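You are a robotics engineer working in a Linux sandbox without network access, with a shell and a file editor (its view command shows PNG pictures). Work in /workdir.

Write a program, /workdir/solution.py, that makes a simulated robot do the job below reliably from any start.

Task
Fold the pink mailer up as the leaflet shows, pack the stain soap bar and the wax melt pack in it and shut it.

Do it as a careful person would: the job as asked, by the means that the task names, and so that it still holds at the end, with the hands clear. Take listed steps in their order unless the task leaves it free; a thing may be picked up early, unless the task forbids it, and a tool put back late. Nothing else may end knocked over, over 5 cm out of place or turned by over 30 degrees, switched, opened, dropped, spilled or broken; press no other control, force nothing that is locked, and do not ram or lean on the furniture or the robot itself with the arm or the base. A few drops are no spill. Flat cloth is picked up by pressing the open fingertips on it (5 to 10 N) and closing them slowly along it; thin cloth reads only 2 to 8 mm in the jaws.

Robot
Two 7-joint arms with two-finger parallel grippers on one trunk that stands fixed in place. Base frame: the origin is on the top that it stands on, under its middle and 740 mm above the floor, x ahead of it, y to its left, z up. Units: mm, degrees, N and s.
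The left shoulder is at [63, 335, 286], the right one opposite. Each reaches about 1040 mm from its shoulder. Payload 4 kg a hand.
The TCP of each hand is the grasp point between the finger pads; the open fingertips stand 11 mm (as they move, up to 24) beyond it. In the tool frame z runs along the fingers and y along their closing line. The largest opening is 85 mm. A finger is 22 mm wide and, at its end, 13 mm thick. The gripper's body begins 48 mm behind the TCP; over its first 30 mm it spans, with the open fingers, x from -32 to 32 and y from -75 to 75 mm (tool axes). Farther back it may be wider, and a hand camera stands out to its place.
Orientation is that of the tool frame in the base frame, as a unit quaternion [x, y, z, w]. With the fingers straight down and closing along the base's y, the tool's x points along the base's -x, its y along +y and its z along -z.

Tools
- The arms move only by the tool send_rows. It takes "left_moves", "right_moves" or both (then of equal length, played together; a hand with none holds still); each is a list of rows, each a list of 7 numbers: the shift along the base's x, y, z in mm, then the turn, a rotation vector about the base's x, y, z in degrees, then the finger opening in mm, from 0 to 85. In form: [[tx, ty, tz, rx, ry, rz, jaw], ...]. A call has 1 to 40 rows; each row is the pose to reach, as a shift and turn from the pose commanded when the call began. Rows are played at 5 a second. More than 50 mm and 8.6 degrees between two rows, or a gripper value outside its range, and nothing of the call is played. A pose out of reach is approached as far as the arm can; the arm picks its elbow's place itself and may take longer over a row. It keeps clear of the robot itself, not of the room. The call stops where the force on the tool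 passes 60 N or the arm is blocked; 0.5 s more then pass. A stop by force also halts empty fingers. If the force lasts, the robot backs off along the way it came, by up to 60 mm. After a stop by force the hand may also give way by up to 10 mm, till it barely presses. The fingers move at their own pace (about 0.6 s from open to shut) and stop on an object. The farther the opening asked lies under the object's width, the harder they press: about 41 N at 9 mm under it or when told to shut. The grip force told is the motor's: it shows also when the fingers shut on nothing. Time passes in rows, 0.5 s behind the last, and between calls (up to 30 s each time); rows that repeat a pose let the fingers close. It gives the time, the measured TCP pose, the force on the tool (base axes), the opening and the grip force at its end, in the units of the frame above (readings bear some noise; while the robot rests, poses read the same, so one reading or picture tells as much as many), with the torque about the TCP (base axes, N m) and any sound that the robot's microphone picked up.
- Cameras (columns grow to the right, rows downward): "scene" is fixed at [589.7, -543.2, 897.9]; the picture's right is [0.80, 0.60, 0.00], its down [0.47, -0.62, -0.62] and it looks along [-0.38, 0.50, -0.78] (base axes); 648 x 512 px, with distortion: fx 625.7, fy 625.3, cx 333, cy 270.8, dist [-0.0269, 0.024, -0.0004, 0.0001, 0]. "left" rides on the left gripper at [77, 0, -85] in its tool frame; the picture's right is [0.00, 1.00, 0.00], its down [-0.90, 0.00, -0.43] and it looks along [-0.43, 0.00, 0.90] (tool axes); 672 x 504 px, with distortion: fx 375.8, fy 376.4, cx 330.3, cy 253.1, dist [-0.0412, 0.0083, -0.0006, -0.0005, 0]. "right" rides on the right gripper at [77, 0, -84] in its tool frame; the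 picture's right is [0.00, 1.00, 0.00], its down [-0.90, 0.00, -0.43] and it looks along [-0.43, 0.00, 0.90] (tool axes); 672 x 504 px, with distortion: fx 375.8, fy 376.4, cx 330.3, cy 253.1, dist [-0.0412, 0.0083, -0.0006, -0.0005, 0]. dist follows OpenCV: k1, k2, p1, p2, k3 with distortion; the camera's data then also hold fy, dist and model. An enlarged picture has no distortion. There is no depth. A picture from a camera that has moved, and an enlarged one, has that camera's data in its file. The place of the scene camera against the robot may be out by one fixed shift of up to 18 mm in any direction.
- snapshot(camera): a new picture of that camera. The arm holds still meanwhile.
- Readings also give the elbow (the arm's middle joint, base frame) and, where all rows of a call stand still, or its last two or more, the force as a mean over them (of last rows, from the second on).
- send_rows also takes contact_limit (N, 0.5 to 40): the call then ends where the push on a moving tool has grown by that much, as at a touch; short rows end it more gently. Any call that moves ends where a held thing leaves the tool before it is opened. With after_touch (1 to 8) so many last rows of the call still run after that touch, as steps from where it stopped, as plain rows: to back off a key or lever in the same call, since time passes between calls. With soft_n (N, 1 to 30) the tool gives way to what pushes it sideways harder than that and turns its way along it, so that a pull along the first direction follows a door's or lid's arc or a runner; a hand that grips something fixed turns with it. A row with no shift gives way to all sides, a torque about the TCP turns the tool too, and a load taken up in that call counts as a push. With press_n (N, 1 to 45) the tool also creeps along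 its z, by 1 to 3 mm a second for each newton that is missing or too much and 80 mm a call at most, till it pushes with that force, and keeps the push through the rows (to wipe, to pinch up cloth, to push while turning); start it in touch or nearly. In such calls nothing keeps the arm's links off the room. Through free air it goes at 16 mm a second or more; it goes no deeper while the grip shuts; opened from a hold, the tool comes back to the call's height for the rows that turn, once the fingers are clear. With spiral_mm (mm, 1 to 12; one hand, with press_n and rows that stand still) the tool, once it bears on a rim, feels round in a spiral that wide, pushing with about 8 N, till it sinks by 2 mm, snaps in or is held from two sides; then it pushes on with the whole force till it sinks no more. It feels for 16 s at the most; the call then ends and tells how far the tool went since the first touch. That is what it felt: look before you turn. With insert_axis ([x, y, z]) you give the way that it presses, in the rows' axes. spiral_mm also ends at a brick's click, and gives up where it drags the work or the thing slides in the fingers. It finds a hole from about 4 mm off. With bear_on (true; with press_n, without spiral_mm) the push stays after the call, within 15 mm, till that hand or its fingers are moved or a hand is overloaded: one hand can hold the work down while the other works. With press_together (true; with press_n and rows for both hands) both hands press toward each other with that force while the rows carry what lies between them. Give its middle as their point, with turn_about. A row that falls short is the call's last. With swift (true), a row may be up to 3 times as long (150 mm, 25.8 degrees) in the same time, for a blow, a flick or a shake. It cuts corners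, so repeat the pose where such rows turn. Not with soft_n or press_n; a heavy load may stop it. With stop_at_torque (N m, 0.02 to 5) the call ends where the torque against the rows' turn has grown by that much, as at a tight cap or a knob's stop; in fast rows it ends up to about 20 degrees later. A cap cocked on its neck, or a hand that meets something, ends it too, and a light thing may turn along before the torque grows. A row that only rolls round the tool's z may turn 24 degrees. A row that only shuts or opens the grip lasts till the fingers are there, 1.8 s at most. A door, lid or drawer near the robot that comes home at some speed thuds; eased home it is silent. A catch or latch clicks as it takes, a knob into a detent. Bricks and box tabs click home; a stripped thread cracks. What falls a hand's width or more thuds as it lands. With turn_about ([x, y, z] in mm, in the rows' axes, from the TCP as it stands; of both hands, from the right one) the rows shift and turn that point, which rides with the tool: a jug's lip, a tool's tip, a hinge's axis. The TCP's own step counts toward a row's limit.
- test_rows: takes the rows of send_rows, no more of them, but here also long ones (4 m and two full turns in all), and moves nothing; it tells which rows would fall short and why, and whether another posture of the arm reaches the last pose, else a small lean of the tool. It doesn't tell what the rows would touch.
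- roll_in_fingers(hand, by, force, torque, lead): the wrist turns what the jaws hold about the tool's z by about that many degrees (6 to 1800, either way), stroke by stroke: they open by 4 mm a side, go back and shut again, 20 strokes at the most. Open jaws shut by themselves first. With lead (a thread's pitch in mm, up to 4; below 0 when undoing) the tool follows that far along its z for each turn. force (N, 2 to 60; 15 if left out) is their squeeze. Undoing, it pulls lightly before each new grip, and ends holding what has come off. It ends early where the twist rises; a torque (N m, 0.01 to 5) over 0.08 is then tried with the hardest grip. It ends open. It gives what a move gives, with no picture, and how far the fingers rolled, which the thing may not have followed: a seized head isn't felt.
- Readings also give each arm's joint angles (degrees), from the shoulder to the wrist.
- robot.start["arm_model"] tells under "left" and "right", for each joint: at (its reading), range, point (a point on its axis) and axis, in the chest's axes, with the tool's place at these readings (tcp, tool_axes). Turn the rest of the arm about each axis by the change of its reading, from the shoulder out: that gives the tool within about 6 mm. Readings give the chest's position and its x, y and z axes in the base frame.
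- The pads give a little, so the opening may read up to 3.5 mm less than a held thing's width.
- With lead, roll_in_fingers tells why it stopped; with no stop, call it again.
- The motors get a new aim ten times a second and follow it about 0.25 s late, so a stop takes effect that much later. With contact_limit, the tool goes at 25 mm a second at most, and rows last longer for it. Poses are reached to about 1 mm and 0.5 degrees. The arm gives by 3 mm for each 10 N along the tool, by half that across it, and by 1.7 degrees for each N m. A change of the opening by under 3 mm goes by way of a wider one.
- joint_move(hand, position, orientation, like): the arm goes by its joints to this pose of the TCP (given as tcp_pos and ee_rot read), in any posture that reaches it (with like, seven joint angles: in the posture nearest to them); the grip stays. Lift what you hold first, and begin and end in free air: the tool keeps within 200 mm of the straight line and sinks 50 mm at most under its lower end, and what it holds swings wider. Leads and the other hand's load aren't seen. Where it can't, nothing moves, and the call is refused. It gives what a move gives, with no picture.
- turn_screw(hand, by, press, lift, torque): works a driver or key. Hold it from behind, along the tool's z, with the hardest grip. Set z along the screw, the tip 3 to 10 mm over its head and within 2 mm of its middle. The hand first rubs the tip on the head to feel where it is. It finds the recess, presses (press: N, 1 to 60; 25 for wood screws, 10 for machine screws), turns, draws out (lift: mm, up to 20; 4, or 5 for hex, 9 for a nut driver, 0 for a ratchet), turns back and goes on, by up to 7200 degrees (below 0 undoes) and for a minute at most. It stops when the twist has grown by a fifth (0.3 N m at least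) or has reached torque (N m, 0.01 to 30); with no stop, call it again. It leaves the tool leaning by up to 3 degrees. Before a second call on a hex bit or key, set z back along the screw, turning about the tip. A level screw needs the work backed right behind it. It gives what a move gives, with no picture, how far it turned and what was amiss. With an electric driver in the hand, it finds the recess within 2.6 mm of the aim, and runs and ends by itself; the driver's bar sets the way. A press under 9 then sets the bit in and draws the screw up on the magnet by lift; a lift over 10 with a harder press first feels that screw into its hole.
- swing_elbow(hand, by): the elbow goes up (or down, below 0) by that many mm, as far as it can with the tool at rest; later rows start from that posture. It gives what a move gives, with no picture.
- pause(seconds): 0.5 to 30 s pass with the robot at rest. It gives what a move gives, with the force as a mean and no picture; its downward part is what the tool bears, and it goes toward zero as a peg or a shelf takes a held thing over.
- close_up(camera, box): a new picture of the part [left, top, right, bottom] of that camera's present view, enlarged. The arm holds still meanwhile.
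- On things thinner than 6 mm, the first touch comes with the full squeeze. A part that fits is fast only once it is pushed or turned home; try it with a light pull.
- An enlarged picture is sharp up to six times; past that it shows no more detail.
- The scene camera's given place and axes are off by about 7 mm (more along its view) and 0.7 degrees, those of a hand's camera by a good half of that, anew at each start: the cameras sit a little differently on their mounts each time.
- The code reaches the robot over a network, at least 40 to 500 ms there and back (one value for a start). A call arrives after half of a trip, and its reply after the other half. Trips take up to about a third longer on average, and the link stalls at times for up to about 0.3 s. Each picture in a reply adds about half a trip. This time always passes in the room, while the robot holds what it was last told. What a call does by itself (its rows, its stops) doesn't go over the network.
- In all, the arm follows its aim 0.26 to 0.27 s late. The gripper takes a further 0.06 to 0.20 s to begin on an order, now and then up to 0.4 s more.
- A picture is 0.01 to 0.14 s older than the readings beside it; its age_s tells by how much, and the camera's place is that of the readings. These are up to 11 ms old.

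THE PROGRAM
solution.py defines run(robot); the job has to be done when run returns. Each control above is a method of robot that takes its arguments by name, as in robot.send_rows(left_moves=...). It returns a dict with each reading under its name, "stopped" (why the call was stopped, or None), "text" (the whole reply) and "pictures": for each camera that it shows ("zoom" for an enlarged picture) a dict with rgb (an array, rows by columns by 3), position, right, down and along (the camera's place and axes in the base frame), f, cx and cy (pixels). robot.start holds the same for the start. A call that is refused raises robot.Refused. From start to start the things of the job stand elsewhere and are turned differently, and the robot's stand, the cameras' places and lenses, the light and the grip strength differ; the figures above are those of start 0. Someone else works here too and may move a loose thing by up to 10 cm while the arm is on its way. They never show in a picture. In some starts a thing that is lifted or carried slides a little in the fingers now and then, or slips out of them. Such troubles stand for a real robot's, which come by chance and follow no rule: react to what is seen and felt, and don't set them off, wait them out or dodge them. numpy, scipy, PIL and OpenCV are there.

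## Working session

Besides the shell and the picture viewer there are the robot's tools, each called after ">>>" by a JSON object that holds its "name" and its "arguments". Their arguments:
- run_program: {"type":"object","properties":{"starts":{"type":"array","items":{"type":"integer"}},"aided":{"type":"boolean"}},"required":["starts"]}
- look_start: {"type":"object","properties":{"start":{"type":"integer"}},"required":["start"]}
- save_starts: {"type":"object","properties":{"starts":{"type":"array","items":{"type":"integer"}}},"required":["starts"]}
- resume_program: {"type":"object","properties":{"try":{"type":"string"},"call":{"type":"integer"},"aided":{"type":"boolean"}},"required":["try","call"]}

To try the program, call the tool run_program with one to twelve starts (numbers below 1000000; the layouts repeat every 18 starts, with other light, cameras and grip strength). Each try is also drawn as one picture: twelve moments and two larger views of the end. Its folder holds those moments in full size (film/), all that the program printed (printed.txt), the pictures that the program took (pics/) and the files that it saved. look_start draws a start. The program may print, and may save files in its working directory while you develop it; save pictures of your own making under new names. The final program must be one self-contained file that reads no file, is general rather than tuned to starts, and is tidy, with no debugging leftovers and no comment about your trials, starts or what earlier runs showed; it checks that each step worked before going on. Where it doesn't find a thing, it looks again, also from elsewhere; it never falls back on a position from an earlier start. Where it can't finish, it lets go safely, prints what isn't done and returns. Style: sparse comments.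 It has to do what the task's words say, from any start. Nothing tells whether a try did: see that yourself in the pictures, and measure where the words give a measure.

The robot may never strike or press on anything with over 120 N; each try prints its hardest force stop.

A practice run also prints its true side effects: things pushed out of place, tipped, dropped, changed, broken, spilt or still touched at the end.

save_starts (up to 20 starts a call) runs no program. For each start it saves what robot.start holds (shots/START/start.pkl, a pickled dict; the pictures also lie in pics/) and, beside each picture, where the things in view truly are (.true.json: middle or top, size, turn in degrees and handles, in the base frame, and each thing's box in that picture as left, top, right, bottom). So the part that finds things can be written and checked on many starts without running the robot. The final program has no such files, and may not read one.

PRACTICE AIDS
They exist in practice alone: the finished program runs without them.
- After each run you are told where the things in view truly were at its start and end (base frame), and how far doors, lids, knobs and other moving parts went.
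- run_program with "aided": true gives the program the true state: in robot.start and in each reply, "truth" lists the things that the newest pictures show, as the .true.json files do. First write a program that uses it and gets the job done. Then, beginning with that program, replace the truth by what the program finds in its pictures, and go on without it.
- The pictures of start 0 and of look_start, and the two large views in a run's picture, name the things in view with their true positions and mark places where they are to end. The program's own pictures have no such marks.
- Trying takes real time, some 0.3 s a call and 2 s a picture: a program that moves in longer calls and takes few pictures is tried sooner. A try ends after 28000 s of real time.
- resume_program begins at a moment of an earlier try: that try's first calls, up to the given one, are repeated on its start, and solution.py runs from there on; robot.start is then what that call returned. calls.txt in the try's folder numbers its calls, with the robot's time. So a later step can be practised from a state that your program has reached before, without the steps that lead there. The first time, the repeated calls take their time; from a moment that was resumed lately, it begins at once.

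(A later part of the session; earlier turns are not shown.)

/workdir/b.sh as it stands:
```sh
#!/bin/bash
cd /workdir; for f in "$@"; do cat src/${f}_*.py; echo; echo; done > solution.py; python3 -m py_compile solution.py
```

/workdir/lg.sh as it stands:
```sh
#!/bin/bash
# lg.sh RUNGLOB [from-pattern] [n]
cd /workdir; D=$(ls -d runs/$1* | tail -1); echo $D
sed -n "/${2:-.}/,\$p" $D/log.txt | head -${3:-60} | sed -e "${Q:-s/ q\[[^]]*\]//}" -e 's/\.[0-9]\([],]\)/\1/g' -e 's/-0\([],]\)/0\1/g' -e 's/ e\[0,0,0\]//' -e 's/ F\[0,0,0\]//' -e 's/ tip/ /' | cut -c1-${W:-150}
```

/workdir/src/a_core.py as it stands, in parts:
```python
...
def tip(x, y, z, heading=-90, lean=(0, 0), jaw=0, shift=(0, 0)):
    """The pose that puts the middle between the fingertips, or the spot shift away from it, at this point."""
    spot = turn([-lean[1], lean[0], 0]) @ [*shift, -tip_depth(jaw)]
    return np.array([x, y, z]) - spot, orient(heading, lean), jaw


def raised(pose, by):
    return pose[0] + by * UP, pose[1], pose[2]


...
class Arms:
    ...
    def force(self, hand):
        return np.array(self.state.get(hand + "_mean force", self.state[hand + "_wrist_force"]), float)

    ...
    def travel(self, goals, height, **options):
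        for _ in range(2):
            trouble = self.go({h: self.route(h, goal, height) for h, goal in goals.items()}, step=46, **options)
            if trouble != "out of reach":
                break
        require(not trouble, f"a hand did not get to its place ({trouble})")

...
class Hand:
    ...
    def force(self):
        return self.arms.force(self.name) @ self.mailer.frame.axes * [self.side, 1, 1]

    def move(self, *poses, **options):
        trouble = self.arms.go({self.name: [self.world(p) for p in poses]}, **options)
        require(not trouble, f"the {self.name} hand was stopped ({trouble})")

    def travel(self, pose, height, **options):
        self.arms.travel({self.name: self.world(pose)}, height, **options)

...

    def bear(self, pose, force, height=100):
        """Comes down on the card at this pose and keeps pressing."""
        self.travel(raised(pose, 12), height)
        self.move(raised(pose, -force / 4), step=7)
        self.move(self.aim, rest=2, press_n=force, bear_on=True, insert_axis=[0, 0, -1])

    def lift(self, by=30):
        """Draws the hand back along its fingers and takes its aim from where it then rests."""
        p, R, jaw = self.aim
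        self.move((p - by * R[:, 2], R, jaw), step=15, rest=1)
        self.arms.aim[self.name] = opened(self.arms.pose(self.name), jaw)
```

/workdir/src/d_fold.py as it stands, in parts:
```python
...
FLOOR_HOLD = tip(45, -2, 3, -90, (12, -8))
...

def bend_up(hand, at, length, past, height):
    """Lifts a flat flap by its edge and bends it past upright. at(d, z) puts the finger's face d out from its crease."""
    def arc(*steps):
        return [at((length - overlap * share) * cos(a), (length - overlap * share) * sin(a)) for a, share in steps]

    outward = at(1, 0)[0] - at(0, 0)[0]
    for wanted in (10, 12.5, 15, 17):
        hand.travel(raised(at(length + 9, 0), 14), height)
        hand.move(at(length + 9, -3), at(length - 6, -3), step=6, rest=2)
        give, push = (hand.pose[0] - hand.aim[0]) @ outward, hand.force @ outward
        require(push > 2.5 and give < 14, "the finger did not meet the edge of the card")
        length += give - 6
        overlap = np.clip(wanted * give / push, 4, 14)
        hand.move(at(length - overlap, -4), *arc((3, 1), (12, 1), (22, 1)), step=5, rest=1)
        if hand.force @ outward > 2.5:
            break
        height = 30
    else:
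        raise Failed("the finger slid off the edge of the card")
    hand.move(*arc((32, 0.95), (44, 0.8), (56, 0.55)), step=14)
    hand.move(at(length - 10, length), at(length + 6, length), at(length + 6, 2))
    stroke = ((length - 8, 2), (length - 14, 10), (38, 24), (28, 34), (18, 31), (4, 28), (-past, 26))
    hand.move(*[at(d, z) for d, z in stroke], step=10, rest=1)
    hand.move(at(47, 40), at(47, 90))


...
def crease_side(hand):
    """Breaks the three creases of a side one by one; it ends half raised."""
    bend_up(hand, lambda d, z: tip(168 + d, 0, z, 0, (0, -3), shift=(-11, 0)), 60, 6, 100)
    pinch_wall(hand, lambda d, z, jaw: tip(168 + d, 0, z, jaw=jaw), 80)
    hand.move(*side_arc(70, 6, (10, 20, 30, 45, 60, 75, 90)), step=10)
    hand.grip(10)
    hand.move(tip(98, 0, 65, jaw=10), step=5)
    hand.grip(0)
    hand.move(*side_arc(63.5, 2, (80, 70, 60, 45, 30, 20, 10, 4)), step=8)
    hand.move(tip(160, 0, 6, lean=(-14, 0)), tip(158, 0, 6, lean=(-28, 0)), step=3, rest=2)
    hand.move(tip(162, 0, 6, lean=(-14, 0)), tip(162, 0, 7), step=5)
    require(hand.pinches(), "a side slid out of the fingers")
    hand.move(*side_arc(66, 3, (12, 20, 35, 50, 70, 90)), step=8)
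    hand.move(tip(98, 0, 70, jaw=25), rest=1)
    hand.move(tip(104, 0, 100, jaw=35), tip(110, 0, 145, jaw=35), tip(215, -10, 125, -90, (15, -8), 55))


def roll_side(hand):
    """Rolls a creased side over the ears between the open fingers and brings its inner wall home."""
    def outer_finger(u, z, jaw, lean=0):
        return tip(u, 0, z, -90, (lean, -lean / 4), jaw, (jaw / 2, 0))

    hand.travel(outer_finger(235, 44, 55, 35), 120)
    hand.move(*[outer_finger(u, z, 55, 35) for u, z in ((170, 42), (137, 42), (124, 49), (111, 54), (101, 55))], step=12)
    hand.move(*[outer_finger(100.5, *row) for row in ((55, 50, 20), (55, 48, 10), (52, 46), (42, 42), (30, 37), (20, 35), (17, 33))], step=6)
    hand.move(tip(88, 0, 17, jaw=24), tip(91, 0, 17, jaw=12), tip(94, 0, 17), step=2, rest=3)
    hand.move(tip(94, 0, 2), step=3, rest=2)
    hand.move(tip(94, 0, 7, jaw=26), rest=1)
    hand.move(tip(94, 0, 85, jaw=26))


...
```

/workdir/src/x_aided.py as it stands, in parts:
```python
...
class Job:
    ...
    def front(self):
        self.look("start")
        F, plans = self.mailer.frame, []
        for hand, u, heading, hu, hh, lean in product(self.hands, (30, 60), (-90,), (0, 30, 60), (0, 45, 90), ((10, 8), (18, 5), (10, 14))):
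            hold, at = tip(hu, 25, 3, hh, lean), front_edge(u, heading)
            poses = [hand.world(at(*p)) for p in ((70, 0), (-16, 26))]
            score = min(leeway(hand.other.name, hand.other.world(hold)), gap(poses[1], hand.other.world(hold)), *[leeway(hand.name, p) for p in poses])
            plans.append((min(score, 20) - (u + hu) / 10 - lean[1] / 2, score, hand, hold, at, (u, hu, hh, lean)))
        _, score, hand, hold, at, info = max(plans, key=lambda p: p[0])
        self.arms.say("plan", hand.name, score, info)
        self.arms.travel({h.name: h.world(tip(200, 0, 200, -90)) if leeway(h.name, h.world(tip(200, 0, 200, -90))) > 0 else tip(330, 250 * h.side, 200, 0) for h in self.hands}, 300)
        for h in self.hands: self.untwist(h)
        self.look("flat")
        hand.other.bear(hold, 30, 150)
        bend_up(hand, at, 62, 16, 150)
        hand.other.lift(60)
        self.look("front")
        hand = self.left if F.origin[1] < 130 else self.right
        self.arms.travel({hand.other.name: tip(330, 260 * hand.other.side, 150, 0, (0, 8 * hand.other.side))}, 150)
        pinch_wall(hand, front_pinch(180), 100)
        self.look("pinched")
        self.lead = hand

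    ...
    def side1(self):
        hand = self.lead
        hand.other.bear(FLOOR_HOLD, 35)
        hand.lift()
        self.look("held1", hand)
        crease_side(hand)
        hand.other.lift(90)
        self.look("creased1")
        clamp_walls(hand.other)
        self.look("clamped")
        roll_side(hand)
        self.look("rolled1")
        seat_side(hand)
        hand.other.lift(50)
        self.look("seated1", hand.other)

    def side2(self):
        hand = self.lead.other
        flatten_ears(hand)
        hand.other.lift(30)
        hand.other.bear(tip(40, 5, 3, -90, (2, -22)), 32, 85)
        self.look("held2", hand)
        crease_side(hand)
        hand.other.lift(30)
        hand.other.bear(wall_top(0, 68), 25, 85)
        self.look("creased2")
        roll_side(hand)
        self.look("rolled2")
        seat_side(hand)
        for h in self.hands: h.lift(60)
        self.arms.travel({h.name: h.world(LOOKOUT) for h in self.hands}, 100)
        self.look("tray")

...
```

>>> {"name": "run_program", "arguments": {"starts": [0,4,9,10], "aided": true}}

```text
start 0: the program ran to its end; ended at 49 s after 30 calls; force stops 0; side effects: none; picture: runs/068_start0/film.png
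truly, at the start (base frame, mm): pink mailer middle [222.0, -108.0, 2.0], turned 119.0 degrees; stain soap bar middle [91.0, 199.0, 10.0], turned 8.0 degrees; pink mailer inside top [218.0, -110.0, 3.0], turned 119.0 degrees; wax melt pack middle [199.0, -401.0, 10.0], turned 131.0 degrees; pink mailer left front ear middle [358.0, -171.0, 2.0], turned to -0.0 degrees (shut 90.0, open 0.0); pink mailer front wall middle [301.0, -65.0, 2.0], turned to 0.0 degrees (shut 90.0, open 0.0); pink mailer left inner wall middle [318.0, -283.0, 2.0], turned to 0.0 degrees (shut 90.0, open 0.0); pink mailer right front ear middle [241.0, 41.0, 2.0], turned to -0.0 degrees (shut 90.0, open 0.0); pink mailer left outer wall middle [284.0, -222.0, 2.0], turned to -0.0 degrees (shut 90.0, open 0.0); pink mailer left wall top middle [301.0, -253.0, 2.0], turned to 0.0 degrees (shut 90.0, open 0.0)
truly, at the end (base frame, mm): pink mailer middle [216.0, -110.0, 2.0], turned 115.0 degrees; pink mailer inside top [212.0, -112.0, 3.0], turned 115.0 degrees; wax melt pack middle [199.0, -401.0, 10.0], turned 131.0 degrees; pink mailer front wall middle [297.0, -72.0, 8.0], turned to 11.4 degrees (shut 90.0, open 0.0); pink mailer right front ear middle [244.0, 37.0, 8.0], turned to 0.0 degrees (shut 90.0, open 0.0); pink mailer right outer wall middle [160.0, 7.0, 2.0], turned to 0.3 degrees (shut 90.0, open 0.0); pink mailer right wall top middle [145.0, 38.0, 2.0], turned to -0.1 degrees (shut 90.0, open 0.0); pink mailer left front ear middle [348.0, -182.0, 8.0], turned to 0.0 degrees (shut 90.0, open 0.0); pink mailer back wall middle [134.0, -149.0, 2.0], turned to 0.0 degrees (shut 90.0, open 0.0); pink mailer left outer wall middle [272.0, -228.0, 2.0], turned to 0.2 degrees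 (shut 90.0, open 0.0); pink mailer left inner wall middle [302.0, -290.0, 2.0], turned to -0.0 degrees (shut 90.0, open 0.0); pink mailer left wall top middle [287.0, -259.0, 2.0], turned to -0.0 degrees (shut 90.0, open 0.0); pink mailer right back ear middle [83.0, -39.0, 2.0], turned to 0.0 degrees (shut 90.0, open 0.0); pink mailer right inner wall middle [130.0, 69.0, 2.0], turned to -0.0 degrees (shut 90.0, open 0.0); pink mailer left back ear middle [188.0, -258.0, 2.0], turned to 0.0 degrees (shut 90.0, open 0.0); pink mailer lid middle [54.0, -188.0, 2.0], turned to -0.0 degrees (shut 90.0, open 0.0)
truly, parts that move: pink mailer left front ear turns from 90 (shut) to 0 (open) degrees: -0 at the start, -0 to -0 on the way, 0 at the end; pink mailer front wall turns from 90 (shut) to 0 (open) degrees: 0 at the start, 0 to 15.3 on the way, 11.4 at the end; pink mailer left inner wall turns from 90 (shut) to 0 (open) degrees: 0 at the start, 0 to 0 on the way, -0 at the end; pink mailer right front ear turns from 90 (shut) to 0 (open) degrees: -0 at the start, -0 to -0 on the way, 0 at the end; pink mailer left outer wall turns from 90 (shut) to 0 (open) degrees: -0 at the start, -0 to 0.4 on the way, 0.2 at the end; pink mailer left wall top turns from 90 (shut) to 0 (open) degrees: 0 at the start, 0 to 0 on the way, -0 at the end; pink mailer right inner wall turns from 90 (shut) to 0 (open) degrees: 0 at the start, 0 to 0 on the way, -0 at the end; pink mailer right wall top turns from 90 (shut) to 0 (open) degrees: 0 at the start, -0.1 to 0 on the way, -0.1 at the end
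FAILED front a raised wall was not caught

start 4: the program ran to its end; ended at 51 s after 30 calls; force stops 0; side effects: none; picture: runs/068_start4/film.png
truly, at the start (base frame, mm): pink mailer middle [209.0, 98.0, 2.0], turned 72.0 degrees; stain soap bar middle [224.0, 435.0, 10.0], turned 175.0 degrees; pink mailer inside top [205.0, 99.0, 3.0], turned 72.0 degrees; wax melt pack middle [269.0, -300.0, 10.0], turned -173.0 degrees; pink mailer left front ear middle [258.0, -44.0, 2.0], turned to -0.0 degrees (shut 90.0, open 0.0); pink mailer front wall middle [295.0, 71.0, 2.0], turned to 0.0 degrees (shut 90.0, open 0.0); pink mailer left outer wall middle [170.0, -26.0, 2.0], turned to -0.0 degrees (shut 90.0, open 0.0); pink mailer left wall top middle [159.0, -59.0, 2.0], turned to 0.0 degrees (shut 90.0, open 0.0); pink mailer right front ear middle [331.0, 187.0, 2.0], turned to -0.0 degrees (shut 90.0, open 0.0); pink mailer left inner wall middle [149.0, -92.0, 2.0], turned to 0.0 degrees (shut 90.0, open 0.0); pink mailer right inner wall middle [269.0, 288.0, 2.0], turned to 0.0 degrees (shut 90.0, open 0.0); pink mailer right outer wall middle [248.0, 222.0, 2.0], turned to -0.0 degrees (shut 90.0, open 0.0); pink mailer right wall top middle [259.0, 255.0, 2.0], turned to 0.0 degrees (shut 90.0, open 0.0); pink mailer left back ear middle [88.0, 9.0, 2.0], turned to 0.0 degrees (shut 90.0, open 0.0); pink mailer back wall middle [123.0, 125.0, 2.0], turned to -0.0 degrees (shut 90.0, open 0.0)
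truly, at the end (base frame, mm): pink mailer middle [201.0, 101.0, 2.0], turned 75.0 degrees; stain soap bar middle [224.0, 435.0, 10.0], turned 175.0 degrees; pink mailer inside top [197.0, 102.0, 3.0], turned 75.0 degrees; wax melt pack middle [269.0, -300.0, 10.0], turned -173.0 degrees; pink mailer front wall middle [288.0, 78.0, 7.0], turned to 11.0 degrees (shut 90.0, open 0.0); pink mailer right front ear middle [317.0, 196.0, 7.0], turned to 0.0 degrees (shut 90.0, open 0.0); pink mailer right outer wall middle [234.0, 227.0, 2.0], turned to 0.2 degrees (shut 90.0, open 0.0); pink mailer right wall top middle [243.0, 260.0, 2.0], turned to -0.0 degrees (shut 90.0, open 0.0); pink mailer back wall middle [113.0, 124.0, 2.0], turned to 0.1 degrees (shut 90.0, open 0.0); pink mailer left front ear middle [256.0, -39.0, 7.0], turned to 0.0 degrees (shut 90.0, open 0.0); pink mailer left outer wall middle [168.0, -25.0, 2.0], turned to 0.2 degrees (shut 90.0, open 0.0); pink mailer right back ear middle [145.0, 241.0, 2.0], turned to 0.6 degrees (shut 90.0, open 0.0); pink mailer right inner wall middle [251.0, 293.0, 2.0], turned to -0.0 degrees (shut 90.0, open 0.0); pink mailer left wall top middle [159.0, -59.0, 2.0], turned to -0.0 degrees (shut 90.0, open 0.0); pink mailer left back ear middle [84.0, 6.0, 2.0], turned to 0.1 degrees (shut 90.0, open 0.0); pink mailer left inner wall middle [151.0, -92.0, 2.0], turned to -0.0 degrees (shut 90.0, open 0.0)
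truly, parts that move: pink mailer left front ear turns from 90 (shut) to 0 (open) degrees: -0 at the start, -0 to -0 on the way, 0 at the end; pink mailer front wall turns from 90 (shut) to 0 (open) degrees: 0 at the start, 0 to 15.1 on the way, 11 at the end; pink mailer left outer wall turns from 90 (shut) to 0 (open) degrees: -0 at the start, -0 to 0.6 on the way, 0.2 at the end; pink mailer left wall top turns from 90 (shut) to 0 (open) degrees: 0 at the start, 0 to 0 on the way, -0 at the end; pink mailer right front ear turns from 90 (shut) to 0 (open) degrees: -0 at the start, -0 to -0 on the way, 0 at the end; pink mailer left inner wall turns from 90 (shut) to 0 (open) degrees: 0 at the start, 0 to 0 on the way, -0 at the end; pink mailer right inner wall turns from 90 (shut) to 0 (open) degrees: 0 at the start, 0 to 0 on the way, -0 at the end; pink mailer right outer wall turns from 90 (shut) to 0 (open) degrees: -0 at the start, -0 to 0.6 on the way, 0.2 at the end
FAILED front a raised wall was not caught

start 9: the program ran to its end; ended at 352 s after 181 calls; force stops 0; side effects: gift box is still touched; gift box left inner is still touched; picture: runs/068_start9/film.png
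truly, at the start (base frame, mm): pink mailer middle [229.0, 4.0, 2.0], turned 75.0 degrees; stain soap bar middle [178.0, 354.0, 10.0], turned -17.0 degrees; wax melt pack middle [69.0, -220.0, 10.0], turned -32.0 degrees; pink mailer left front ear middle [283.0, -136.0, 2.0], turned to -0.0 degrees (shut 90.0, open 0.0); pink mailer front wall middle [316.0, -20.0, 2.0], turned to 0.0 degrees (shut 90.0, open 0.0); pink mailer right inner wall middle [281.0, 196.0, 2.0], turned to 0.0 degrees (shut 90.0, open 0.0); pink mailer right wall top middle [272.0, 163.0, 2.0], turned to 0.0 degrees (shut 90.0, open 0.0); pink mailer right front ear middle [346.0, 97.0, 2.0], turned to -0.0 degrees (shut 90.0, open 0.0); pink mailer left outer wall middle [195.0, -122.0, 2.0], turned to -0.0 degrees (shut 90.0, open 0.0); pink mailer left wall top middle [186.0, -155.0, 2.0], turned to 0.0 degrees (shut 90.0, open 0.0); pink mailer left inner wall middle [177.0, -188.0, 2.0], turned to 0.0 degrees (shut 90.0, open 0.0); pink mailer right outer wall middle [263.0, 129.0, 2.0], turned to -0.0 degrees (shut 90.0, open 0.0)
truly, at the end (base frame, mm): pink mailer middle [302.0, 1.0, 2.0], turned 94.0 degrees; pink mailer inside top [298.0, 1.0, 3.0], turned 94.0 degrees; wax melt pack middle [69.0, -220.0, 10.0], turned -32.0 degrees; pink mailer left inner wall middle [310.0, -125.0, 96.0], turned to 25.1 degrees (shut 90.0, open 0.0); pink mailer left wall top middle [310.0, -124.0, 62.0], turned to -0.8 degrees (shut 90.0, open 0.0); pink mailer left outer wall middle [309.0, -110.0, 30.0], turned to 66.0 degrees (shut 90.0, open 0.0); pink mailer left back ear middle [261.0, -102.0, 40.0], turned to 77.8 degrees (shut 90.0, open 0.0); pink mailer left front ear middle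 [355.0, -95.0, 39.0], turned to 78.3 degrees (shut 90.0, open 0.0); pink mailer front wall middle [373.0, 6.0, 30.0], turned to 67.0 degrees (shut 90.0, open 0.0); pink mailer back wall middle [230.0, -4.0, 30.0], turned to 65.8 degrees (shut 90.0, open 0.0); pink mailer left lid wing middle [201.0, -116.0, 112.0], turned to 0.2 degrees (shut 90.0, open 0.0); pink mailer lid middle [193.0, -6.0, 111.0], turned to -0.1 degrees (shut 90.0, open 0.0); pink mailer right front ear middle [343.0, 110.0, 39.0], turned to 65.9 degrees (shut 90.0, open 0.0); pink mailer right back ear middle [245.0, 103.0, 39.0], turned to 67.0 degrees (shut 90.0, open 0.0); pink mailer right outer wall middle [293.0, 130.0, 11.0], turned to 17.0 degrees (shut 90.0, open 0.0); pink mailer right wall top middle [291.0, 161.0, 23.0], turned to 42.3 degrees (shut 90.0, open 0.0)
truly, parts that move: pink mailer left front ear turns from 90 (shut) to 0 (open) degrees: -0 at the start, -9.2 to 132.9 on the way, 78.3 at the end; pink mailer front wall turns from 90 (shut) to 0 (open) degrees: 0 at the start, 0 to 142.6 on the way, 67 at the end; pink mailer right inner wall turns from 90 (shut) to 0 (open) degrees: 0 at the start, -9.8 to 94.9 on the way, 18.6 at the end; pink mailer right wall top turns from 90 (shut) to 0 (open) degrees: 0 at the start, -2.7 to 90.8 on the way, 42.3 at the end; pink mailer right front ear turns from 90 (shut) to 0 (open) degrees: -0 at the start, -9.2 to 134.8 on the way, 65.9 at the end; pink mailer left outer wall turns from 90 (shut) to 0 (open) degrees: -0 at the start, -0.2 to 66 on the way, 66 at the end; pink mailer left wall top turns from 90 (shut) to 0 (open) degrees: 0 at the start, -1.3 to 11.9 on the way, -0.8 at the end; pink mailer left inner wall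 turns from 90 (shut) to 0 (open) degrees: 0 at the start, 0 to 96.7 on the way, 25.1 at the end
FAILED side2 the right hand was stopped (out of reach)

start 10: the program ran to its end; ended at 358 s after 180 calls; force stops 0; side effects: gift box is still touched; gift box left inner is still touched; picture: runs/068_start10/film.png
truly, at the start (base frame, mm): pink mailer middle [214.0, 93.0, 2.0], turned 112.0 degrees; stain soap bar middle [166.0, 394.0, 10.0], turned -157.0 degrees; pink mailer inside top [210.0, 92.0, 3.0], turned 112.0 degrees; wax melt pack middle [89.0, -202.0, 10.0], turned -3.0 degrees; pink mailer left front ear middle [343.0, 15.0, 2.0], turned to -0.0 degrees (shut 90.0, open 0.0); pink mailer front wall middle [298.0, 128.0, 2.0], turned to 0.0 degrees (shut 90.0, open 0.0); pink mailer left outer wall middle [264.0, -27.0, 2.0], turned to -0.0 degrees (shut 90.0, open 0.0); pink mailer left wall top middle [277.0, -59.0, 2.0], turned to 0.0 degrees (shut 90.0, open 0.0); pink mailer left inner wall middle [290.0, -91.0, 2.0], turned to 0.0 degrees (shut 90.0, open 0.0); pink mailer left back ear middle [178.0, -53.0, 2.0], turned to 0.0 degrees (shut 90.0, open 0.0); pink mailer right front ear middle [250.0, 239.0, 2.0], turned to -0.0 degrees (shut 90.0, open 0.0); pink mailer back wall middle [130.0, 59.0, 2.0], turned to -0.0 degrees (shut 90.0, open 0.0); pink mailer right outer wall middle [165.0, 213.0, 2.0], turned to -0.0 degrees (shut 90.0, open 0.0); pink mailer right wall top middle [151.0, 246.0, 2.0], turned to 0.0 degrees (shut 90.0, open 0.0); pink mailer left lid wing middle [90.0, -77.0, 2.0], turned to 0.0 degrees (shut 90.0, open 0.0)
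truly, at the end (base frame, mm): pink mailer middle [291.0, -9.0, 2.0], turned 94.0 degrees; wax melt pack middle [89.0, -202.0, 10.0], turned -3.0 degrees; pink mailer left inner wall middle [298.0, -120.0, 101.0], turned to 14.9 degrees (shut 90.0, open 0.0); pink mailer left wall top middle [298.0, -119.0, 67.0], turned to -3.4 degrees (shut 90.0, open 0.0); pink mailer left outer wall middle [298.0, -113.0, 33.0], turned to 79.3 degrees (shut 90.0, open 0.0); pink mailer front wall middle [362.0, -4.0, 30.0], turned to 67.1 degrees (shut 90.0, open 0.0); pink mailer left back ear middle [250.0, -109.0, 40.0], turned to 84.4 degrees (shut 90.0, open 0.0); pink mailer left front ear middle [344.0, -103.0, 39.0], turned to 84.7 degrees (shut 90.0, open 0.0); pink mailer back wall middle [219.0, -14.0, 30.0], turned to 65.4 degrees (shut 90.0, open 0.0); pink mailer left lid wing middle [189.0, -126.0, 112.0], turned to 0.1 degrees (shut 90.0, open 0.0); pink mailer right front ear middle [332.0, 100.0, 39.0], turned to 65.8 degrees (shut 90.0, open 0.0); pink mailer right back ear middle [235.0, 91.0, 39.0], turned to 70.5 degrees (shut 90.0, open 0.0); pink mailer lid middle [182.0, -16.0, 111.0], turned to -0.2 degrees (shut 90.0, open 0.0); pink mailer right outer wall middle [282.0, 120.0, 11.0], turned to 17.3 degrees (shut 90.0, open 0.0); pink mailer right wall top middle [280.0, 151.0, 24.0], turned to 50.6 degrees (shut 90.0, open 0.0); pink mailer right inner wall middle [279.0, 159.0, 57.0], turned to 8.4 degrees (shut 90.0, open 0.0)
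truly, parts that move: pink mailer left front ear turns from 90 (shut) to 0 (open) degrees: -0 at the start, -9.9 to 133.6 on the way, 84.7 at the end; pink mailer front wall turns from 90 (shut) to 0 (open) degrees: 0 at the start, -0.8 to 143 on the way, 67.1 at the end; pink mailer left outer wall turns from 90 (shut) to 0 (open) degrees: -0 at the start, -0.9 to 79.3 on the way, 79.3 at the end; pink mailer left wall top turns from 90 (shut) to 0 (open) degrees: 0 at the start, -3.4 to 12.5 on the way, -3.4 at the end; pink mailer left inner wall turns from 90 (shut) to 0 (open) degrees: 0 at the start, 0 to 88.4 on the way, 14.9 at the end; pink mailer left back ear turns from 90 (shut) to 0 (open) degrees: 0 at the start, -11.6 to 131.9 on the way, 84.4 at the end; pink mailer right front ear turns from 90 (shut) to 0 (open) degrees: -0 at the start, -9.9 to 132.5 on the way, 65.8 at the end; pink mailer back wall turns from 90 (shut) to 0 (open) degrees: -0 at the start, -0.5 to 143 on the way, 65.4 at the end
FAILED side2 the right hand was stopped (out of reach)
```

```bash
cd /workdir && ./lg.sh 068_start0 '== flat' 13; ./lg.sh 068_start4 '== flat' 12 | tail -7; ./lg.sh 068_start9 '== flat' 12 | tail -7; ./lg.sh 068_start9 '== creased1' 18;  ./lg.sh 068_start10 '== creased1' 14
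```

```text
runs/068_start0
  == flat #7  [221, -108] 118.8 tilt 0
#8 t15 l [30,24,14] F[0,0,1] w0.0 
#9 t16 l [30,24,5] e[0,0,9] F[3,-1,27] w0.0 
#10 t17 l [30,24,5] e[0,-1,9] F[4,0,30] w0.0 
#11 t20 r [-29,-141,13] w0.6 
#12 t22 r [-30,-133,0] e[0,-6,2] F[0,-7,4] w0.6 
#13 t24 r [-26,-123,20] F[0,-1,0] w0.6 
#14 t25 r [-26,-145,13] w0.6 
#15 t27 r [-26,-133,0] e[0,-3,3] F[0,-3,5] w0.6 
#16 t30 r [-23,-130,19] e[0,-8,1] F[-2,-11,0] w0.6 F=15
#17 t31 r [-22,-107,43] w0.6 F=0
#18 t32 r [-22,-142,2] w0.6 
#19 t36 r [-24,-64,26] w0.6 F=12
#12 t21 l [30,-133,0] e[0,-6,3] F[1,-7,4] w0.1 
#13 t23 l [26,-123,21] F[0,1,0] w0.1 
#14 t24 l [25,-145,14] F[0,0,-1] w0.1 
#15 t26 l [25,-134,0] e[0,-4,2] F[0,-3,6] w0.1 
#16 t29 l [23,-130,19] e[1,-8,1] F[1,-10,-1] w0.1 F=15
#17 t30 l [23,-108,46] e[1,0,1] w0.1 F=2
#18 t32 l [21,-146,3] e[1,-1,0] w0.1 
#14 t29 l [60,-133,0] e[0,-6,3] F[0,-8,4] w0.0 
#15 t32 l [59,-129,22] e[2,-5,1] F[3,-10,0] w0.0 F=20
#16 t33 l [59,-106,48] e[1,0,0] w0.0 F=18
#17 t34 l [57,-142,2] w0.0 
#18 t38 l [58,-62,27] e[0,-4,1] F[0,-8,0] w0.0 F=110
#19 t40 l [58,-119,91] e[1,1,1] w0.0 F=54
#20 t42 r [-20,31,51] e[-1,0,-10] w0.0 
runs/068_start9
  == creased1 #129 B=64 F=65 lbe=69 lfe=68 rfe=69 ri=14 ro=44 rt=35 [300, 0] 90.3 tilt 0
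#130 t264 r [-105,-20,96] w85.1 
#131 t264 r [-105,-1,84] w85.1 
#132 t273 r [-104,-2,56] e[0,-1,3] F[0,0,9] w40.4 lbe=71 F=86 B=86
  == clamped #135 B=86 F=87 lbe=71 lfe=69 ri=14 rt=35 [300, 0] 90.3 tilt 1
#136 t276 l [214,0,58] e[2,1,-1] w55.2 ri=18 rt=37 ro=11
#137 t279 l [124,0,70] e[0,1,0] F[0,0,1] w55.2 ri=38 rt=62 lbe=69 lfe=72 rfe=71 rbe=70 ro=18 B=79 F=76
#138 t283 l [148,1,17] F[1,0,0] w33.3 rt=48 ri=27 rbe=67 rfe=69 lfe=68 F=73 B=73
#139 t286 l [158,0,18] e[0,0,1] F[0,0,2] w5.4 ri=5 rt=74 ro=16
#140 t288 l [162,1,3] F[0,0,4] w3.5 rt=85 ro=-0
#141 t289 l [170,0,6] F[0,0,1] w26.0 ri=19 rt=53 ro=3 B=71
#142 t290 l [170,-1,84] w26.0 rt=43 ro=15
  == rolled1 #145 B=71 F=73 lbe=68 lfe=68 rbe=67 rfe=68 ri=19 ro=15 rt=43 [300, -76] 90.0 tilt 0
#146 t293 l [95,0,81] w0.3 
#147 t294 l [95,0,79] F[1,0,0] w0.3 
#148 t296 l [94,1,60] e[0,1,0] w0.3 
#149 t297 l [94,0,42] e[0,0,-19] w0.3 
#150 t298 r [-38,-3,102] e[0,-2,0] w39.9 rfe=66
runs/068_start10
  == creased1 #124 B=66 F=65 lbe=68 lfe=69 rfe=68 ri=6 ro=40 rt=39 [295, -1] 90.0 tilt 0
#125 t258 r [-105,-21,95] w84.9 
#126 t259 r [-105,0,84] w84.9 
#127 t264 r [-105,-1,57] e[0,-1,3] F[0,0,9] w39.9 F=85 B=86
  == clamped #130 B=86 F=85 lbe=68 lfe=69 ri=6 rt=39 [296, -1] 90.0 tilt 1
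#131 t267 l [212,-1,60] w55.4 ri=13 rt=43 ro=11
#132 t270 l [100,-2,72] e[1,0,1] F[6,0,4] w56.3 ri=26 lfe=87 lbe=86 rt=96 rfe=84 ro=34 F=89
#133 t274 l [149,-1,17] w32.8 rt=58 ri=14 ro=18 rfe=67 rbe=71 lfe=69 F=74 lbe=68 B=74
#134 t277 l [160,0,17] F[0,0,1] w3.1 ri=4 rt=72 ro=14
#135 t279 l [162,0,3] F[0,0,2] w3.1 rt=85 ro=0
#136 t280 l [169,-1,7] F[0,0,1] w25.9 ri=9 rt=61 ro=4 B=72
#137 t282 l [170,0,86] F[0,0,-1] w25.9 rt=51 ro=15
  == rolled1 #140 B=72 F=74 lbe=67 lfe=69 rbe=71 rfe=67 ri=9 ro=15 rt=51 [295, -76] 90.0 tilt 0
#141 t285 l [96,1,82] w0.0 
```

```bash
cd /workdir
python3 - <<'E'
p='src/a_core.py'; s=open(p).read()
a=s.index('    def bear('); b=s.index('    def lift(')
s=s[:a]+'''    def bear(self, pose, force, height=100, pull=(0, 0)):
        """Comes down on the card at this pose and keeps pressing, and pulling along it by that many newtons."""
        press = dict(rest=2, press_n=force, bear_on=True, insert_axis=[0, 0, -1])
        self.travel(raised(pose, 12), height)
        self.move(raised(pose, -force / 4), step=7)
        self.move(self.aim, **press)
        missing = np.array(pull) + self.force[:2]
        if np.linalg.norm(missing) > 3:
            p, R, jaw = self.aim
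            self.move((p + [*np.clip(0.75 * missing, -8, 8), 0], R, jaw), step=3, **press)

'''+s[b:]
open(p,'w').write(s)
p='src/d_fold.py'; s=open(p).read()
s=s.replace("for wanted in (10, 12.5, 15, 17):","for wanted in pushes:").replace("def bend_up(hand, at, length, past, height):","def bend_up(hand, at, length, past, height, pushes):")
s=s.replace("np.clip(wanted * give / push, 4, 14)","np.clip(wanted * give / push, 4, 17)")
s=s.replace("60, 6, 100)","60, 6, 100, (13, 16))")
s=s.replace('''    hand.move(tip(98, 0, 70, jaw=25), rest=1)
    hand.move(tip(104, 0, 100, jaw=35), tip(110, 0, 145, jaw=35), tip(215, -10, 125, -90, (15, -8), 55))

''','''
''').replace('it ends half raised','it ends upright in the fingers')
s=s.replace('''    hand.travel(outer_finger(235, 44, 55, 35), 120)
''','''    hand.move(tip(98, 0, 70, jaw=25), rest=1)
    hand.move(tip(104, 0, 100, jaw=35), tip(110, 0, 145, jaw=35), outer_finger(240, 120, 55, 20), outer_finger(235, 44, 55, 35))
''')
open(p,'w').write(s)
p='src/x_aided.py'; s=open(p).read()
s=s.replace("hand.other.bear(hold, 30, 150)","hand.other.bear(hold, 35, 150, (0, -8))").replace("bend_up(hand, at, 62, 16, 150)","bend_up(hand, at, 62, 16, 150, (16, 19))")
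s=s.replace("hand.other.bear(FLOOR_HOLD, 35)","hand.other.bear(FLOOR_HOLD, 35, pull=(-6, 0))").replace("(2, -22)), 32, 85)","(2, -22)), 35, 85, (-6, 0))")
open(p,'w').write(s)
E
sed -i 's/^Hand.force = .*/Hand.force = property(lambda s: np.zeros(3).view(Ten))/' dev/fake.py; ./b.sh a d w x; python3 dev/fake.py 10 | tail
```

```text
call 18 right leeway -15 d 286 [ -79.  -17. -179.] go travel
call 136 gap 0 go travel
calls 226 clock 469
```

>>> {"name": "run_program", "arguments": {"starts": [0,4,9,10], "aided": true}}

```text
start 0: the program ran to its end; ended at 326 s after 188 calls; force stops 0; side effects: gift box is still touched; gift box left inner is still touched; picture: runs/069_start0/film.png
truly, at the start (base frame, mm): pink mailer middle [222.0, -108.0, 2.0], turned 119.0 degrees; stain soap bar middle [91.0, 199.0, 10.0], turned 8.0 degrees; pink mailer inside top [218.0, -110.0, 3.0], turned 119.0 degrees; wax melt pack middle [199.0, -401.0, 10.0], turned 131.0 degrees; pink mailer left front ear middle [358.0, -171.0, 2.0], turned to -0.0 degrees (shut 90.0, open 0.0); pink mailer front wall middle [301.0, -65.0, 2.0], turned to 0.0 degrees (shut 90.0, open 0.0); pink mailer left inner wall middle [318.0, -283.0, 2.0], turned to 0.0 degrees (shut 90.0, open 0.0); pink mailer right front ear middle [241.0, 41.0, 2.0], turned to -0.0 degrees (shut 90.0, open 0.0); pink mailer left outer wall middle [284.0, -222.0, 2.0], turned to -0.0 degrees (shut 90.0, open 0.0); pink mailer left wall top middle [301.0, -253.0, 2.0], turned to 0.0 degrees (shut 90.0, open 0.0)
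truly, at the end (base frame, mm): pink mailer middle [299.0, -5.0, 2.0], turned 94.0 degrees; stain soap bar middle [91.0, 199.0, 10.0], turned 8.0 degrees; pink mailer inside top [295.0, -5.0, 3.0], turned 94.0 degrees; wax melt pack middle [199.0, -401.0, 10.0], turned 131.0 degrees; pink mailer left inner wall middle [314.0, -203.0, 6.0], turned to -15.5 degrees (shut 90.0, open 0.0); pink mailer left wall top middle [311.0, -169.0, 3.0], turned to 19.7 degrees (shut 90.0, open 0.0); pink mailer back wall middle [239.0, -9.0, 33.0], turned to 86.9 degrees (shut 90.0, open 0.0); pink mailer left outer wall middle [309.0, -135.0, 2.0], turned to 0.0 degrees (shut 90.0, open 0.0); pink mailer front wall middle [362.0, -1.0, 33.0], turned to 83.3 degrees (shut 90.0, open 0.0); pink mailer right inner wall middle [293.0, 86.0, 35.0], turned to 98.0 degrees (shut 90.0, open 0.0); pink mailer right back ear middle [258.0, 87.0, 33.0], turned to 89.5 degrees (shut 90.0, open 0.0); pink mailer right wall top middle [293.0, 90.0, 65.0], turned to 81.3 degrees (shut 90.0, open 0.0); pink mailer left front ear middle [348.0, -112.0, 34.0], turned to 55.0 degrees (shut 90.0, open 0.0); pink mailer left back ear middle [272.0, -103.0, 33.0], turned to 89.3 degrees (shut 90.0, open 0.0); pink mailer lid middle [234.0, -10.0, 122.0], turned to 0.1 degrees (shut 90.0, open 0.0); pink mailer right lid wing middle [226.0, 100.0, 122.0], turned to 0.1 degrees (shut 90.0, open 0.0)
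truly, parts that move: pink mailer left front ear turns from 90 (shut) to 0 (open) degrees: -0 at the start, -8.8 to 132.5 on the way, 55 at the end; pink mailer front wall turns from 90 (shut) to 0 (open) degrees: 0 at the start, -0.8 to 142.5 on the way, 83.3 at the end; pink mailer left inner wall turns from 90 (shut) to 0 (open) degrees: 0 at the start, -62.1 to 94.2 on the way, -15.5 at the end; pink mailer right front ear turns from 90 (shut) to 0 (open) degrees: -0 at the start, -8.8 to 133.7 on the way, 89.5 at the end; pink mailer left outer wall turns from 90 (shut) to 0 (open) degrees: -0 at the start, -0.2 to 14.9 on the way, 0 at the end; pink mailer left wall top turns from 90 (shut) to 0 (open) degrees: 0 at the start, -1.2 to 134.7 on the way, 19.7 at the end; pink mailer right inner wall turns from 90 (shut) to 0 (open) degrees: 0 at the start, 0 to 111.1 on the way, 98 at the end; pink mailer right wall top turns from 90 (shut) to 0 (open) degrees: 0 at the start, -3.2 to 101.5 on the way, 81.3 at the end
FAILED side2 a side slid out of the fingers

start 4: the program ran to its end; ended at 296 s after 173 calls; force stops 1, the hardest at 70 N; side effects: gift box is still touched; wax melts is still touched; picture: runs/069_start4/film.png
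truly, at the start (base frame, mm): pink mailer middle [209.0, 98.0, 2.0], turned 72.0 degrees; stain soap bar middle [224.0, 435.0, 10.0], turned 175.0 degrees; pink mailer inside top [205.0, 99.0, 3.0], turned 72.0 degrees; wax melt pack middle [269.0, -300.0, 10.0], turned -173.0 degrees; pink mailer left front ear middle [258.0, -44.0, 2.0], turned to -0.0 degrees (shut 90.0, open 0.0); pink mailer front wall middle [295.0, 71.0, 2.0], turned to 0.0 degrees (shut 90.0, open 0.0); pink mailer left outer wall middle [170.0, -26.0, 2.0], turned to -0.0 degrees (shut 90.0, open 0.0); pink mailer left wall top middle [159.0, -59.0, 2.0], turned to 0.0 degrees (shut 90.0, open 0.0); pink mailer right front ear middle [331.0, 187.0, 2.0], turned to -0.0 degrees (shut 90.0, open 0.0); pink mailer left inner wall middle [149.0, -92.0, 2.0], turned to 0.0 degrees (shut 90.0, open 0.0); pink mailer right inner wall middle [269.0, 288.0, 2.0], turned to 0.0 degrees (shut 90.0, open 0.0); pink mailer right outer wall middle [248.0, 222.0, 2.0], turned to -0.0 degrees (shut 90.0, open 0.0); pink mailer right wall top middle [259.0, 255.0, 2.0], turned to 0.0 degrees (shut 90.0, open 0.0); pink mailer left back ear middle [88.0, 9.0, 2.0], turned to 0.0 degrees (shut 90.0, open 0.0); pink mailer back wall middle [123.0, 125.0, 2.0], turned to -0.0 degrees (shut 90.0, open 0.0)
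truly, at the end (base frame, mm): pink mailer middle [301.0, -39.0, 2.0], turned 92.0 degrees; stain soap bar middle [224.0, 435.0, 10.0], turned 175.0 degrees; pink mailer inside top [297.0, -39.0, 3.0], turned 92.0 degrees; wax melt pack middle [268.0, -300.0, 10.0], turned -173.0 degrees; pink mailer right inner wall middle [298.0, 52.0, 34.0], turned to 91.4 degrees (shut 90.0, open 0.0); pink mailer right outer wall middle [298.0, 59.0, 33.0], turned to 89.5 degrees (shut 90.0, open 0.0); pink mailer right wall top middle [298.0, 56.0, 65.0], turned to 87.9 degrees (shut 90.0, open 0.0); pink mailer left inner wall middle [308.0, -238.0, 2.0], turned to 0.6 degrees (shut 90.0, open 0.0); pink mailer front wall middle [363.0, -37.0, 33.0], turned to 84.2 degrees (shut 90.0, open 0.0); pink mailer back wall middle [241.0, -41.0, 33.0], turned to 88.5 degrees (shut 90.0, open 0.0); pink mailer left wall top middle [307.0, -204.0, 2.0], turned to 0.0 degrees (shut 90.0, open 0.0); pink mailer lid middle [239.0, -41.0, 122.0], turned to 0.2 degrees (shut 90.0, open 0.0); pink mailer left outer wall middle [306.0, -169.0, 2.0], turned to 0.1 degrees (shut 90.0, open 0.0); pink mailer right lid wing middle [235.0, 69.0, 123.0], turned to 0.1 degrees (shut 90.0, open 0.0); pink mailer left back ear middle [271.0, -136.0, 32.0], turned to 89.6 degrees (shut 90.0, open 0.0); pink mailer left front ear middle [347.0, -149.0, 34.0], turned to 51.5 degrees (shut 90.0, open 0.0)
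truly, parts that move: pink mailer left front ear turns from 90 (shut) to 0 (open) degrees: -0 at the start, -9 to 130 on the way, 51.5 at the end; pink mailer front wall turns from 90 (shut) to 0 (open) degrees: 0 at the start, -0.6 to 142.6 on the way, 84.2 at the end; pink mailer left outer wall turns from 90 (shut) to 0 (open) degrees: -0 at the start, -0.4 to 3.5 on the way, 0.1 at the end; pink mailer left wall top turns from 90 (shut) to 0 (open) degrees: 0 at the start, -1.2 to 0.2 on the way, 0 at the end; pink mailer right front ear turns from 90 (shut) to 0 (open) degrees: -0 at the start, -9 to 132.3 on the way, 89.5 at the end; pink mailer left inner wall turns from 90 (shut) to 0 (open) degrees: 0 at the start, 0 to 1.4 on the way, 0.6 at the end; pink mailer right inner wall turns from 90 (shut) to 0 (open) degrees: 0 at the start, -15.6 to 107 on the way, 91.4 at the end; pink mailer right outer wall turns from 90 (shut) to 0 (open) degrees: -0 at the start, -0.1 to 90.4 on the way, 89.5 at the end
FAILED side2 the right hand was stopped (stopped in row 4 (right hand): the force on the tool passed its limit at 70 N (the readings are from after the stop); the commanded pose is now the measured one)

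start 9: the program ran to its end; ended at 475 s after 265 calls; force stops 0; side effects: gift box left front ear is still touched; picture: runs/069_start9/film.png
truly, at the start (base frame, mm): pink mailer middle [229.0, 4.0, 2.0], turned 75.0 degrees; stain soap bar middle [178.0, 354.0, 10.0], turned -17.0 degrees; wax melt pack middle [69.0, -220.0, 10.0], turned -32.0 degrees; pink mailer left front ear middle [283.0, -136.0, 2.0], turned to -0.0 degrees (shut 90.0, open 0.0); pink mailer front wall middle [316.0, -20.0, 2.0], turned to 0.0 degrees (shut 90.0, open 0.0); pink mailer right inner wall middle [281.0, 196.0, 2.0], turned to 0.0 degrees (shut 90.0, open 0.0); pink mailer right wall top middle [272.0, 163.0, 2.0], turned to 0.0 degrees (shut 90.0, open 0.0); pink mailer right front ear middle [346.0, 97.0, 2.0], turned to -0.0 degrees (shut 90.0, open 0.0); pink mailer left outer wall middle [195.0, -122.0, 2.0], turned to -0.0 degrees (shut 90.0, open 0.0); pink mailer left wall top middle [186.0, -155.0, 2.0], turned to 0.0 degrees (shut 90.0, open 0.0); pink mailer left inner wall middle [177.0, -188.0, 2.0], turned to 0.0 degrees (shut 90.0, open 0.0); pink mailer right outer wall middle [263.0, 129.0, 2.0], turned to -0.0 degrees (shut 90.0, open 0.0)
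truly, at the end (base frame, mm): pink mailer middle [284.0, 85.0, 5.0], turned 106.0 degrees; stain soap bar middle [276.0, 108.0, 17.0], turned 15.0 degrees; pink mailer inside top [281.0, 84.0, 6.0], turned 106.0 degrees; wax melt pack middle [296.0, 59.0, 15.0], turned -164.0 degrees; pink mailer left front ear middle [363.0, -15.0, 32.0], turned to 32.3 degrees (shut 90.0, open 0.0); pink mailer right lid wing middle [185.0, 167.0, 129.0], turned to 0.1 degrees (shut 90.0, open 0.0); pink mailer left outer wall middle [320.0, -40.0, 4.0], turned to 6.8 degrees (shut 90.0, open 0.0); pink mailer left inner wall middle [329.0, -70.0, 42.0], turned to 62.6 degrees (shut 90.0, open 0.0); pink mailer left back ear middle [276.0, -19.0, 34.0], turned to 86.5 degrees (shut 90.0, open 0.0); pink mailer front wall middle [345.0, 101.0, 36.0], turned to 83.7 degrees (shut 90.0, open 0.0); pink mailer left wall top middle [329.0, -72.0, 9.0], turned to 32.6 degrees (shut 90.0, open 0.0); pink mailer right wall top middle [259.0, 175.0, 71.0], turned to 83.5 degrees (shut 90.0, open 0.0); pink mailer left lid wing middle [245.0, -45.0, 121.0], turned to -1.2 degrees (shut 90.0, open 0.0); pink mailer tuck flap middle [207.0, 56.0, 209.0], turned to 0.0 degrees (shut 90.0, open 0.0); pink mailer lid middle [216.0, 61.0, 124.0], turned to -0.5 degrees (shut 90.0, open 0.0); pink mailer right back ear middle [224.0, 166.0, 41.0], turned to 89.5 degrees (shut 90.0, open 0.0)
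truly, parts that move: pink mailer left front ear turns from 90 (shut) to 0 (open) degrees: -0 at the start, -9 to 145.5 on the way, 32.3 at the end; pink mailer front wall turns from 90 (shut) to 0 (open) degrees: 0 at the start, 0 to 142.6 on the way, 83.7 at the end; pink mailer right inner wall turns from 90 (shut) to 0 (open) degrees: 0 at the start, 0 to 111 on the way, 95.8 at the end; pink mailer right wall top turns from 90 (shut) to 0 (open) degrees: 0 at the start, -3.1 to 97.7 on the way, 83.5 at the end; pink mailer right front ear turns from 90 (shut) to 0 (open) degrees: -0 at the start, -9 to 134.3 on the way, 89.5 at the end; pink mailer left outer wall turns from 90 (shut) to 0 (open) degrees: -0 at the start, -0.2 to 90.4 on the way, 6.8 at the end; pink mailer left wall top turns from 90 (shut) to 0 (open) degrees: 0 at the start, -3 to 89.6 on the way, 32.6 at the end; pink mailer left inner wall turns from 90 (shut) to 0 (open) degrees: 0 at the start, -1.6 to 131.3 on the way, 62.6 at the end
FAILED lid the left hand was stopped (out of reach)

start 10: the program ran to its end; ended at 478 s after 261 calls; force stops 0; side effects: gift box left front ear is still touched; picture: runs/069_start10/film.png
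truly, at the start (base frame, mm): pink mailer middle [214.0, 93.0, 2.0], turned 112.0 degrees; stain soap bar middle [166.0, 394.0, 10.0], turned -157.0 degrees; pink mailer inside top [210.0, 92.0, 3.0], turned 112.0 degrees; wax melt pack middle [89.0, -202.0, 10.0], turned -3.0 degrees; pink mailer left front ear middle [343.0, 15.0, 2.0], turned to -0.0 degrees (shut 90.0, open 0.0); pink mailer front wall middle [298.0, 128.0, 2.0], turned to 0.0 degrees (shut 90.0, open 0.0); pink mailer left outer wall middle [264.0, -27.0, 2.0], turned to -0.0 degrees (shut 90.0, open 0.0); pink mailer left wall top middle [277.0, -59.0, 2.0], turned to 0.0 degrees (shut 90.0, open 0.0); pink mailer left inner wall middle [290.0, -91.0, 2.0], turned to 0.0 degrees (shut 90.0, open 0.0); pink mailer left back ear middle [178.0, -53.0, 2.0], turned to 0.0 degrees (shut 90.0, open 0.0); pink mailer right front ear middle [250.0, 239.0, 2.0], turned to -0.0 degrees (shut 90.0, open 0.0); pink mailer back wall middle [130.0, 59.0, 2.0], turned to -0.0 degrees (shut 90.0, open 0.0); pink mailer right outer wall middle [165.0, 213.0, 2.0], turned to -0.0 degrees (shut 90.0, open 0.0); pink mailer right wall top middle [151.0, 246.0, 2.0], turned to 0.0 degrees (shut 90.0, open 0.0); pink mailer left lid wing middle [90.0, -77.0, 2.0], turned to 0.0 degrees (shut 90.0, open 0.0)
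truly, at the end (base frame, mm): pink mailer middle [279.0, 110.0, 2.0], turned 77.0 degrees; stain soap bar middle [282.0, 131.0, 13.0], turned 167.0 degrees; pink mailer inside top [275.0, 111.0, 3.0], turned 77.0 degrees; wax melt pack middle [150.0, -250.0, 10.0], turned -1.0 degrees; pink mailer left front ear middle [305.0, -9.0, 38.0], turned to 54.0 degrees (shut 90.0, open 0.0); pink mailer left outer wall middle [250.0, -16.0, 6.0], turned to 7.2 degrees (shut 90.0, open 0.0); pink mailer right lid wing middle [181.0, 246.0, 103.0], turned to 0.0 degrees (shut 90.0, open 0.0); pink mailer left wall top middle [243.0, -48.0, 13.0], turned to 53.2 degrees (shut 90.0, open 0.0); pink mailer left inner wall middle [240.0, -62.0, 44.0], turned to 5.6 degrees (shut 90.0, open 0.0); pink mailer front wall middle [349.0, 94.0, 30.0], turned to 65.8 degrees (shut 90.0, open 0.0); pink mailer left back ear middle [206.0, 29.0, 41.0], turned to 89.9 degrees (shut 90.0, open 0.0); pink mailer right inner wall middle [308.0, 236.0, 72.0], turned to 49.9 degrees (shut 90.0, open 0.0); pink mailer right back ear middle [249.0, 225.0, 40.0], turned to 67.8 degrees (shut 90.0, open 0.0); pink mailer right wall top middle [312.0, 255.0, 45.0], turned to 39.6 degrees (shut 90.0, open 0.0); pink mailer lid middle [157.0, 138.0, 102.0], turned to -1.1 degrees (shut 90.0, open 0.0); pink mailer right outer wall middle [306.0, 230.0, 22.0], turned to 39.1 degrees (shut 90.0, open 0.0)
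truly, parts that move: pink mailer left front ear turns from 90 (shut) to 0 (open) degrees: -0 at the start, -9.9 to 133.9 on the way, 54 at the end; pink mailer front wall turns from 90 (shut) to 0 (open) degrees: 0 at the start, -0.6 to 142.9 on the way, 65.8 at the end; pink mailer left outer wall turns from 90 (shut) to 0 (open) degrees: -0 at the start, -0.2 to 25.1 on the way, 7.2 at the end; pink mailer left wall top turns from 90 (shut) to 0 (open) degrees: 0 at the start, -1.3 to 132.6 on the way, 53.2 at the end; pink mailer left inner wall turns from 90 (shut) to 0 (open) degrees: 0 at the start, -32.2 to 116.6 on the way, 5.6 at the end; pink mailer left back ear turns from 90 (shut) to 0 (open) degrees: 0 at the start, -11.5 to 172 on the way, 89.9 at the end; pink mailer right front ear turns from 90 (shut) to 0 (open) degrees: -0 at the start, -9.9 to 133.8 on the way, 68.9 at the end; pink mailer back wall turns from 90 (shut) to 0 (open) degrees: -0 at the start, -0.6 to 143.1 on the way, 57.3 at the end
FAILED lid a wing of the lid was not caught
```

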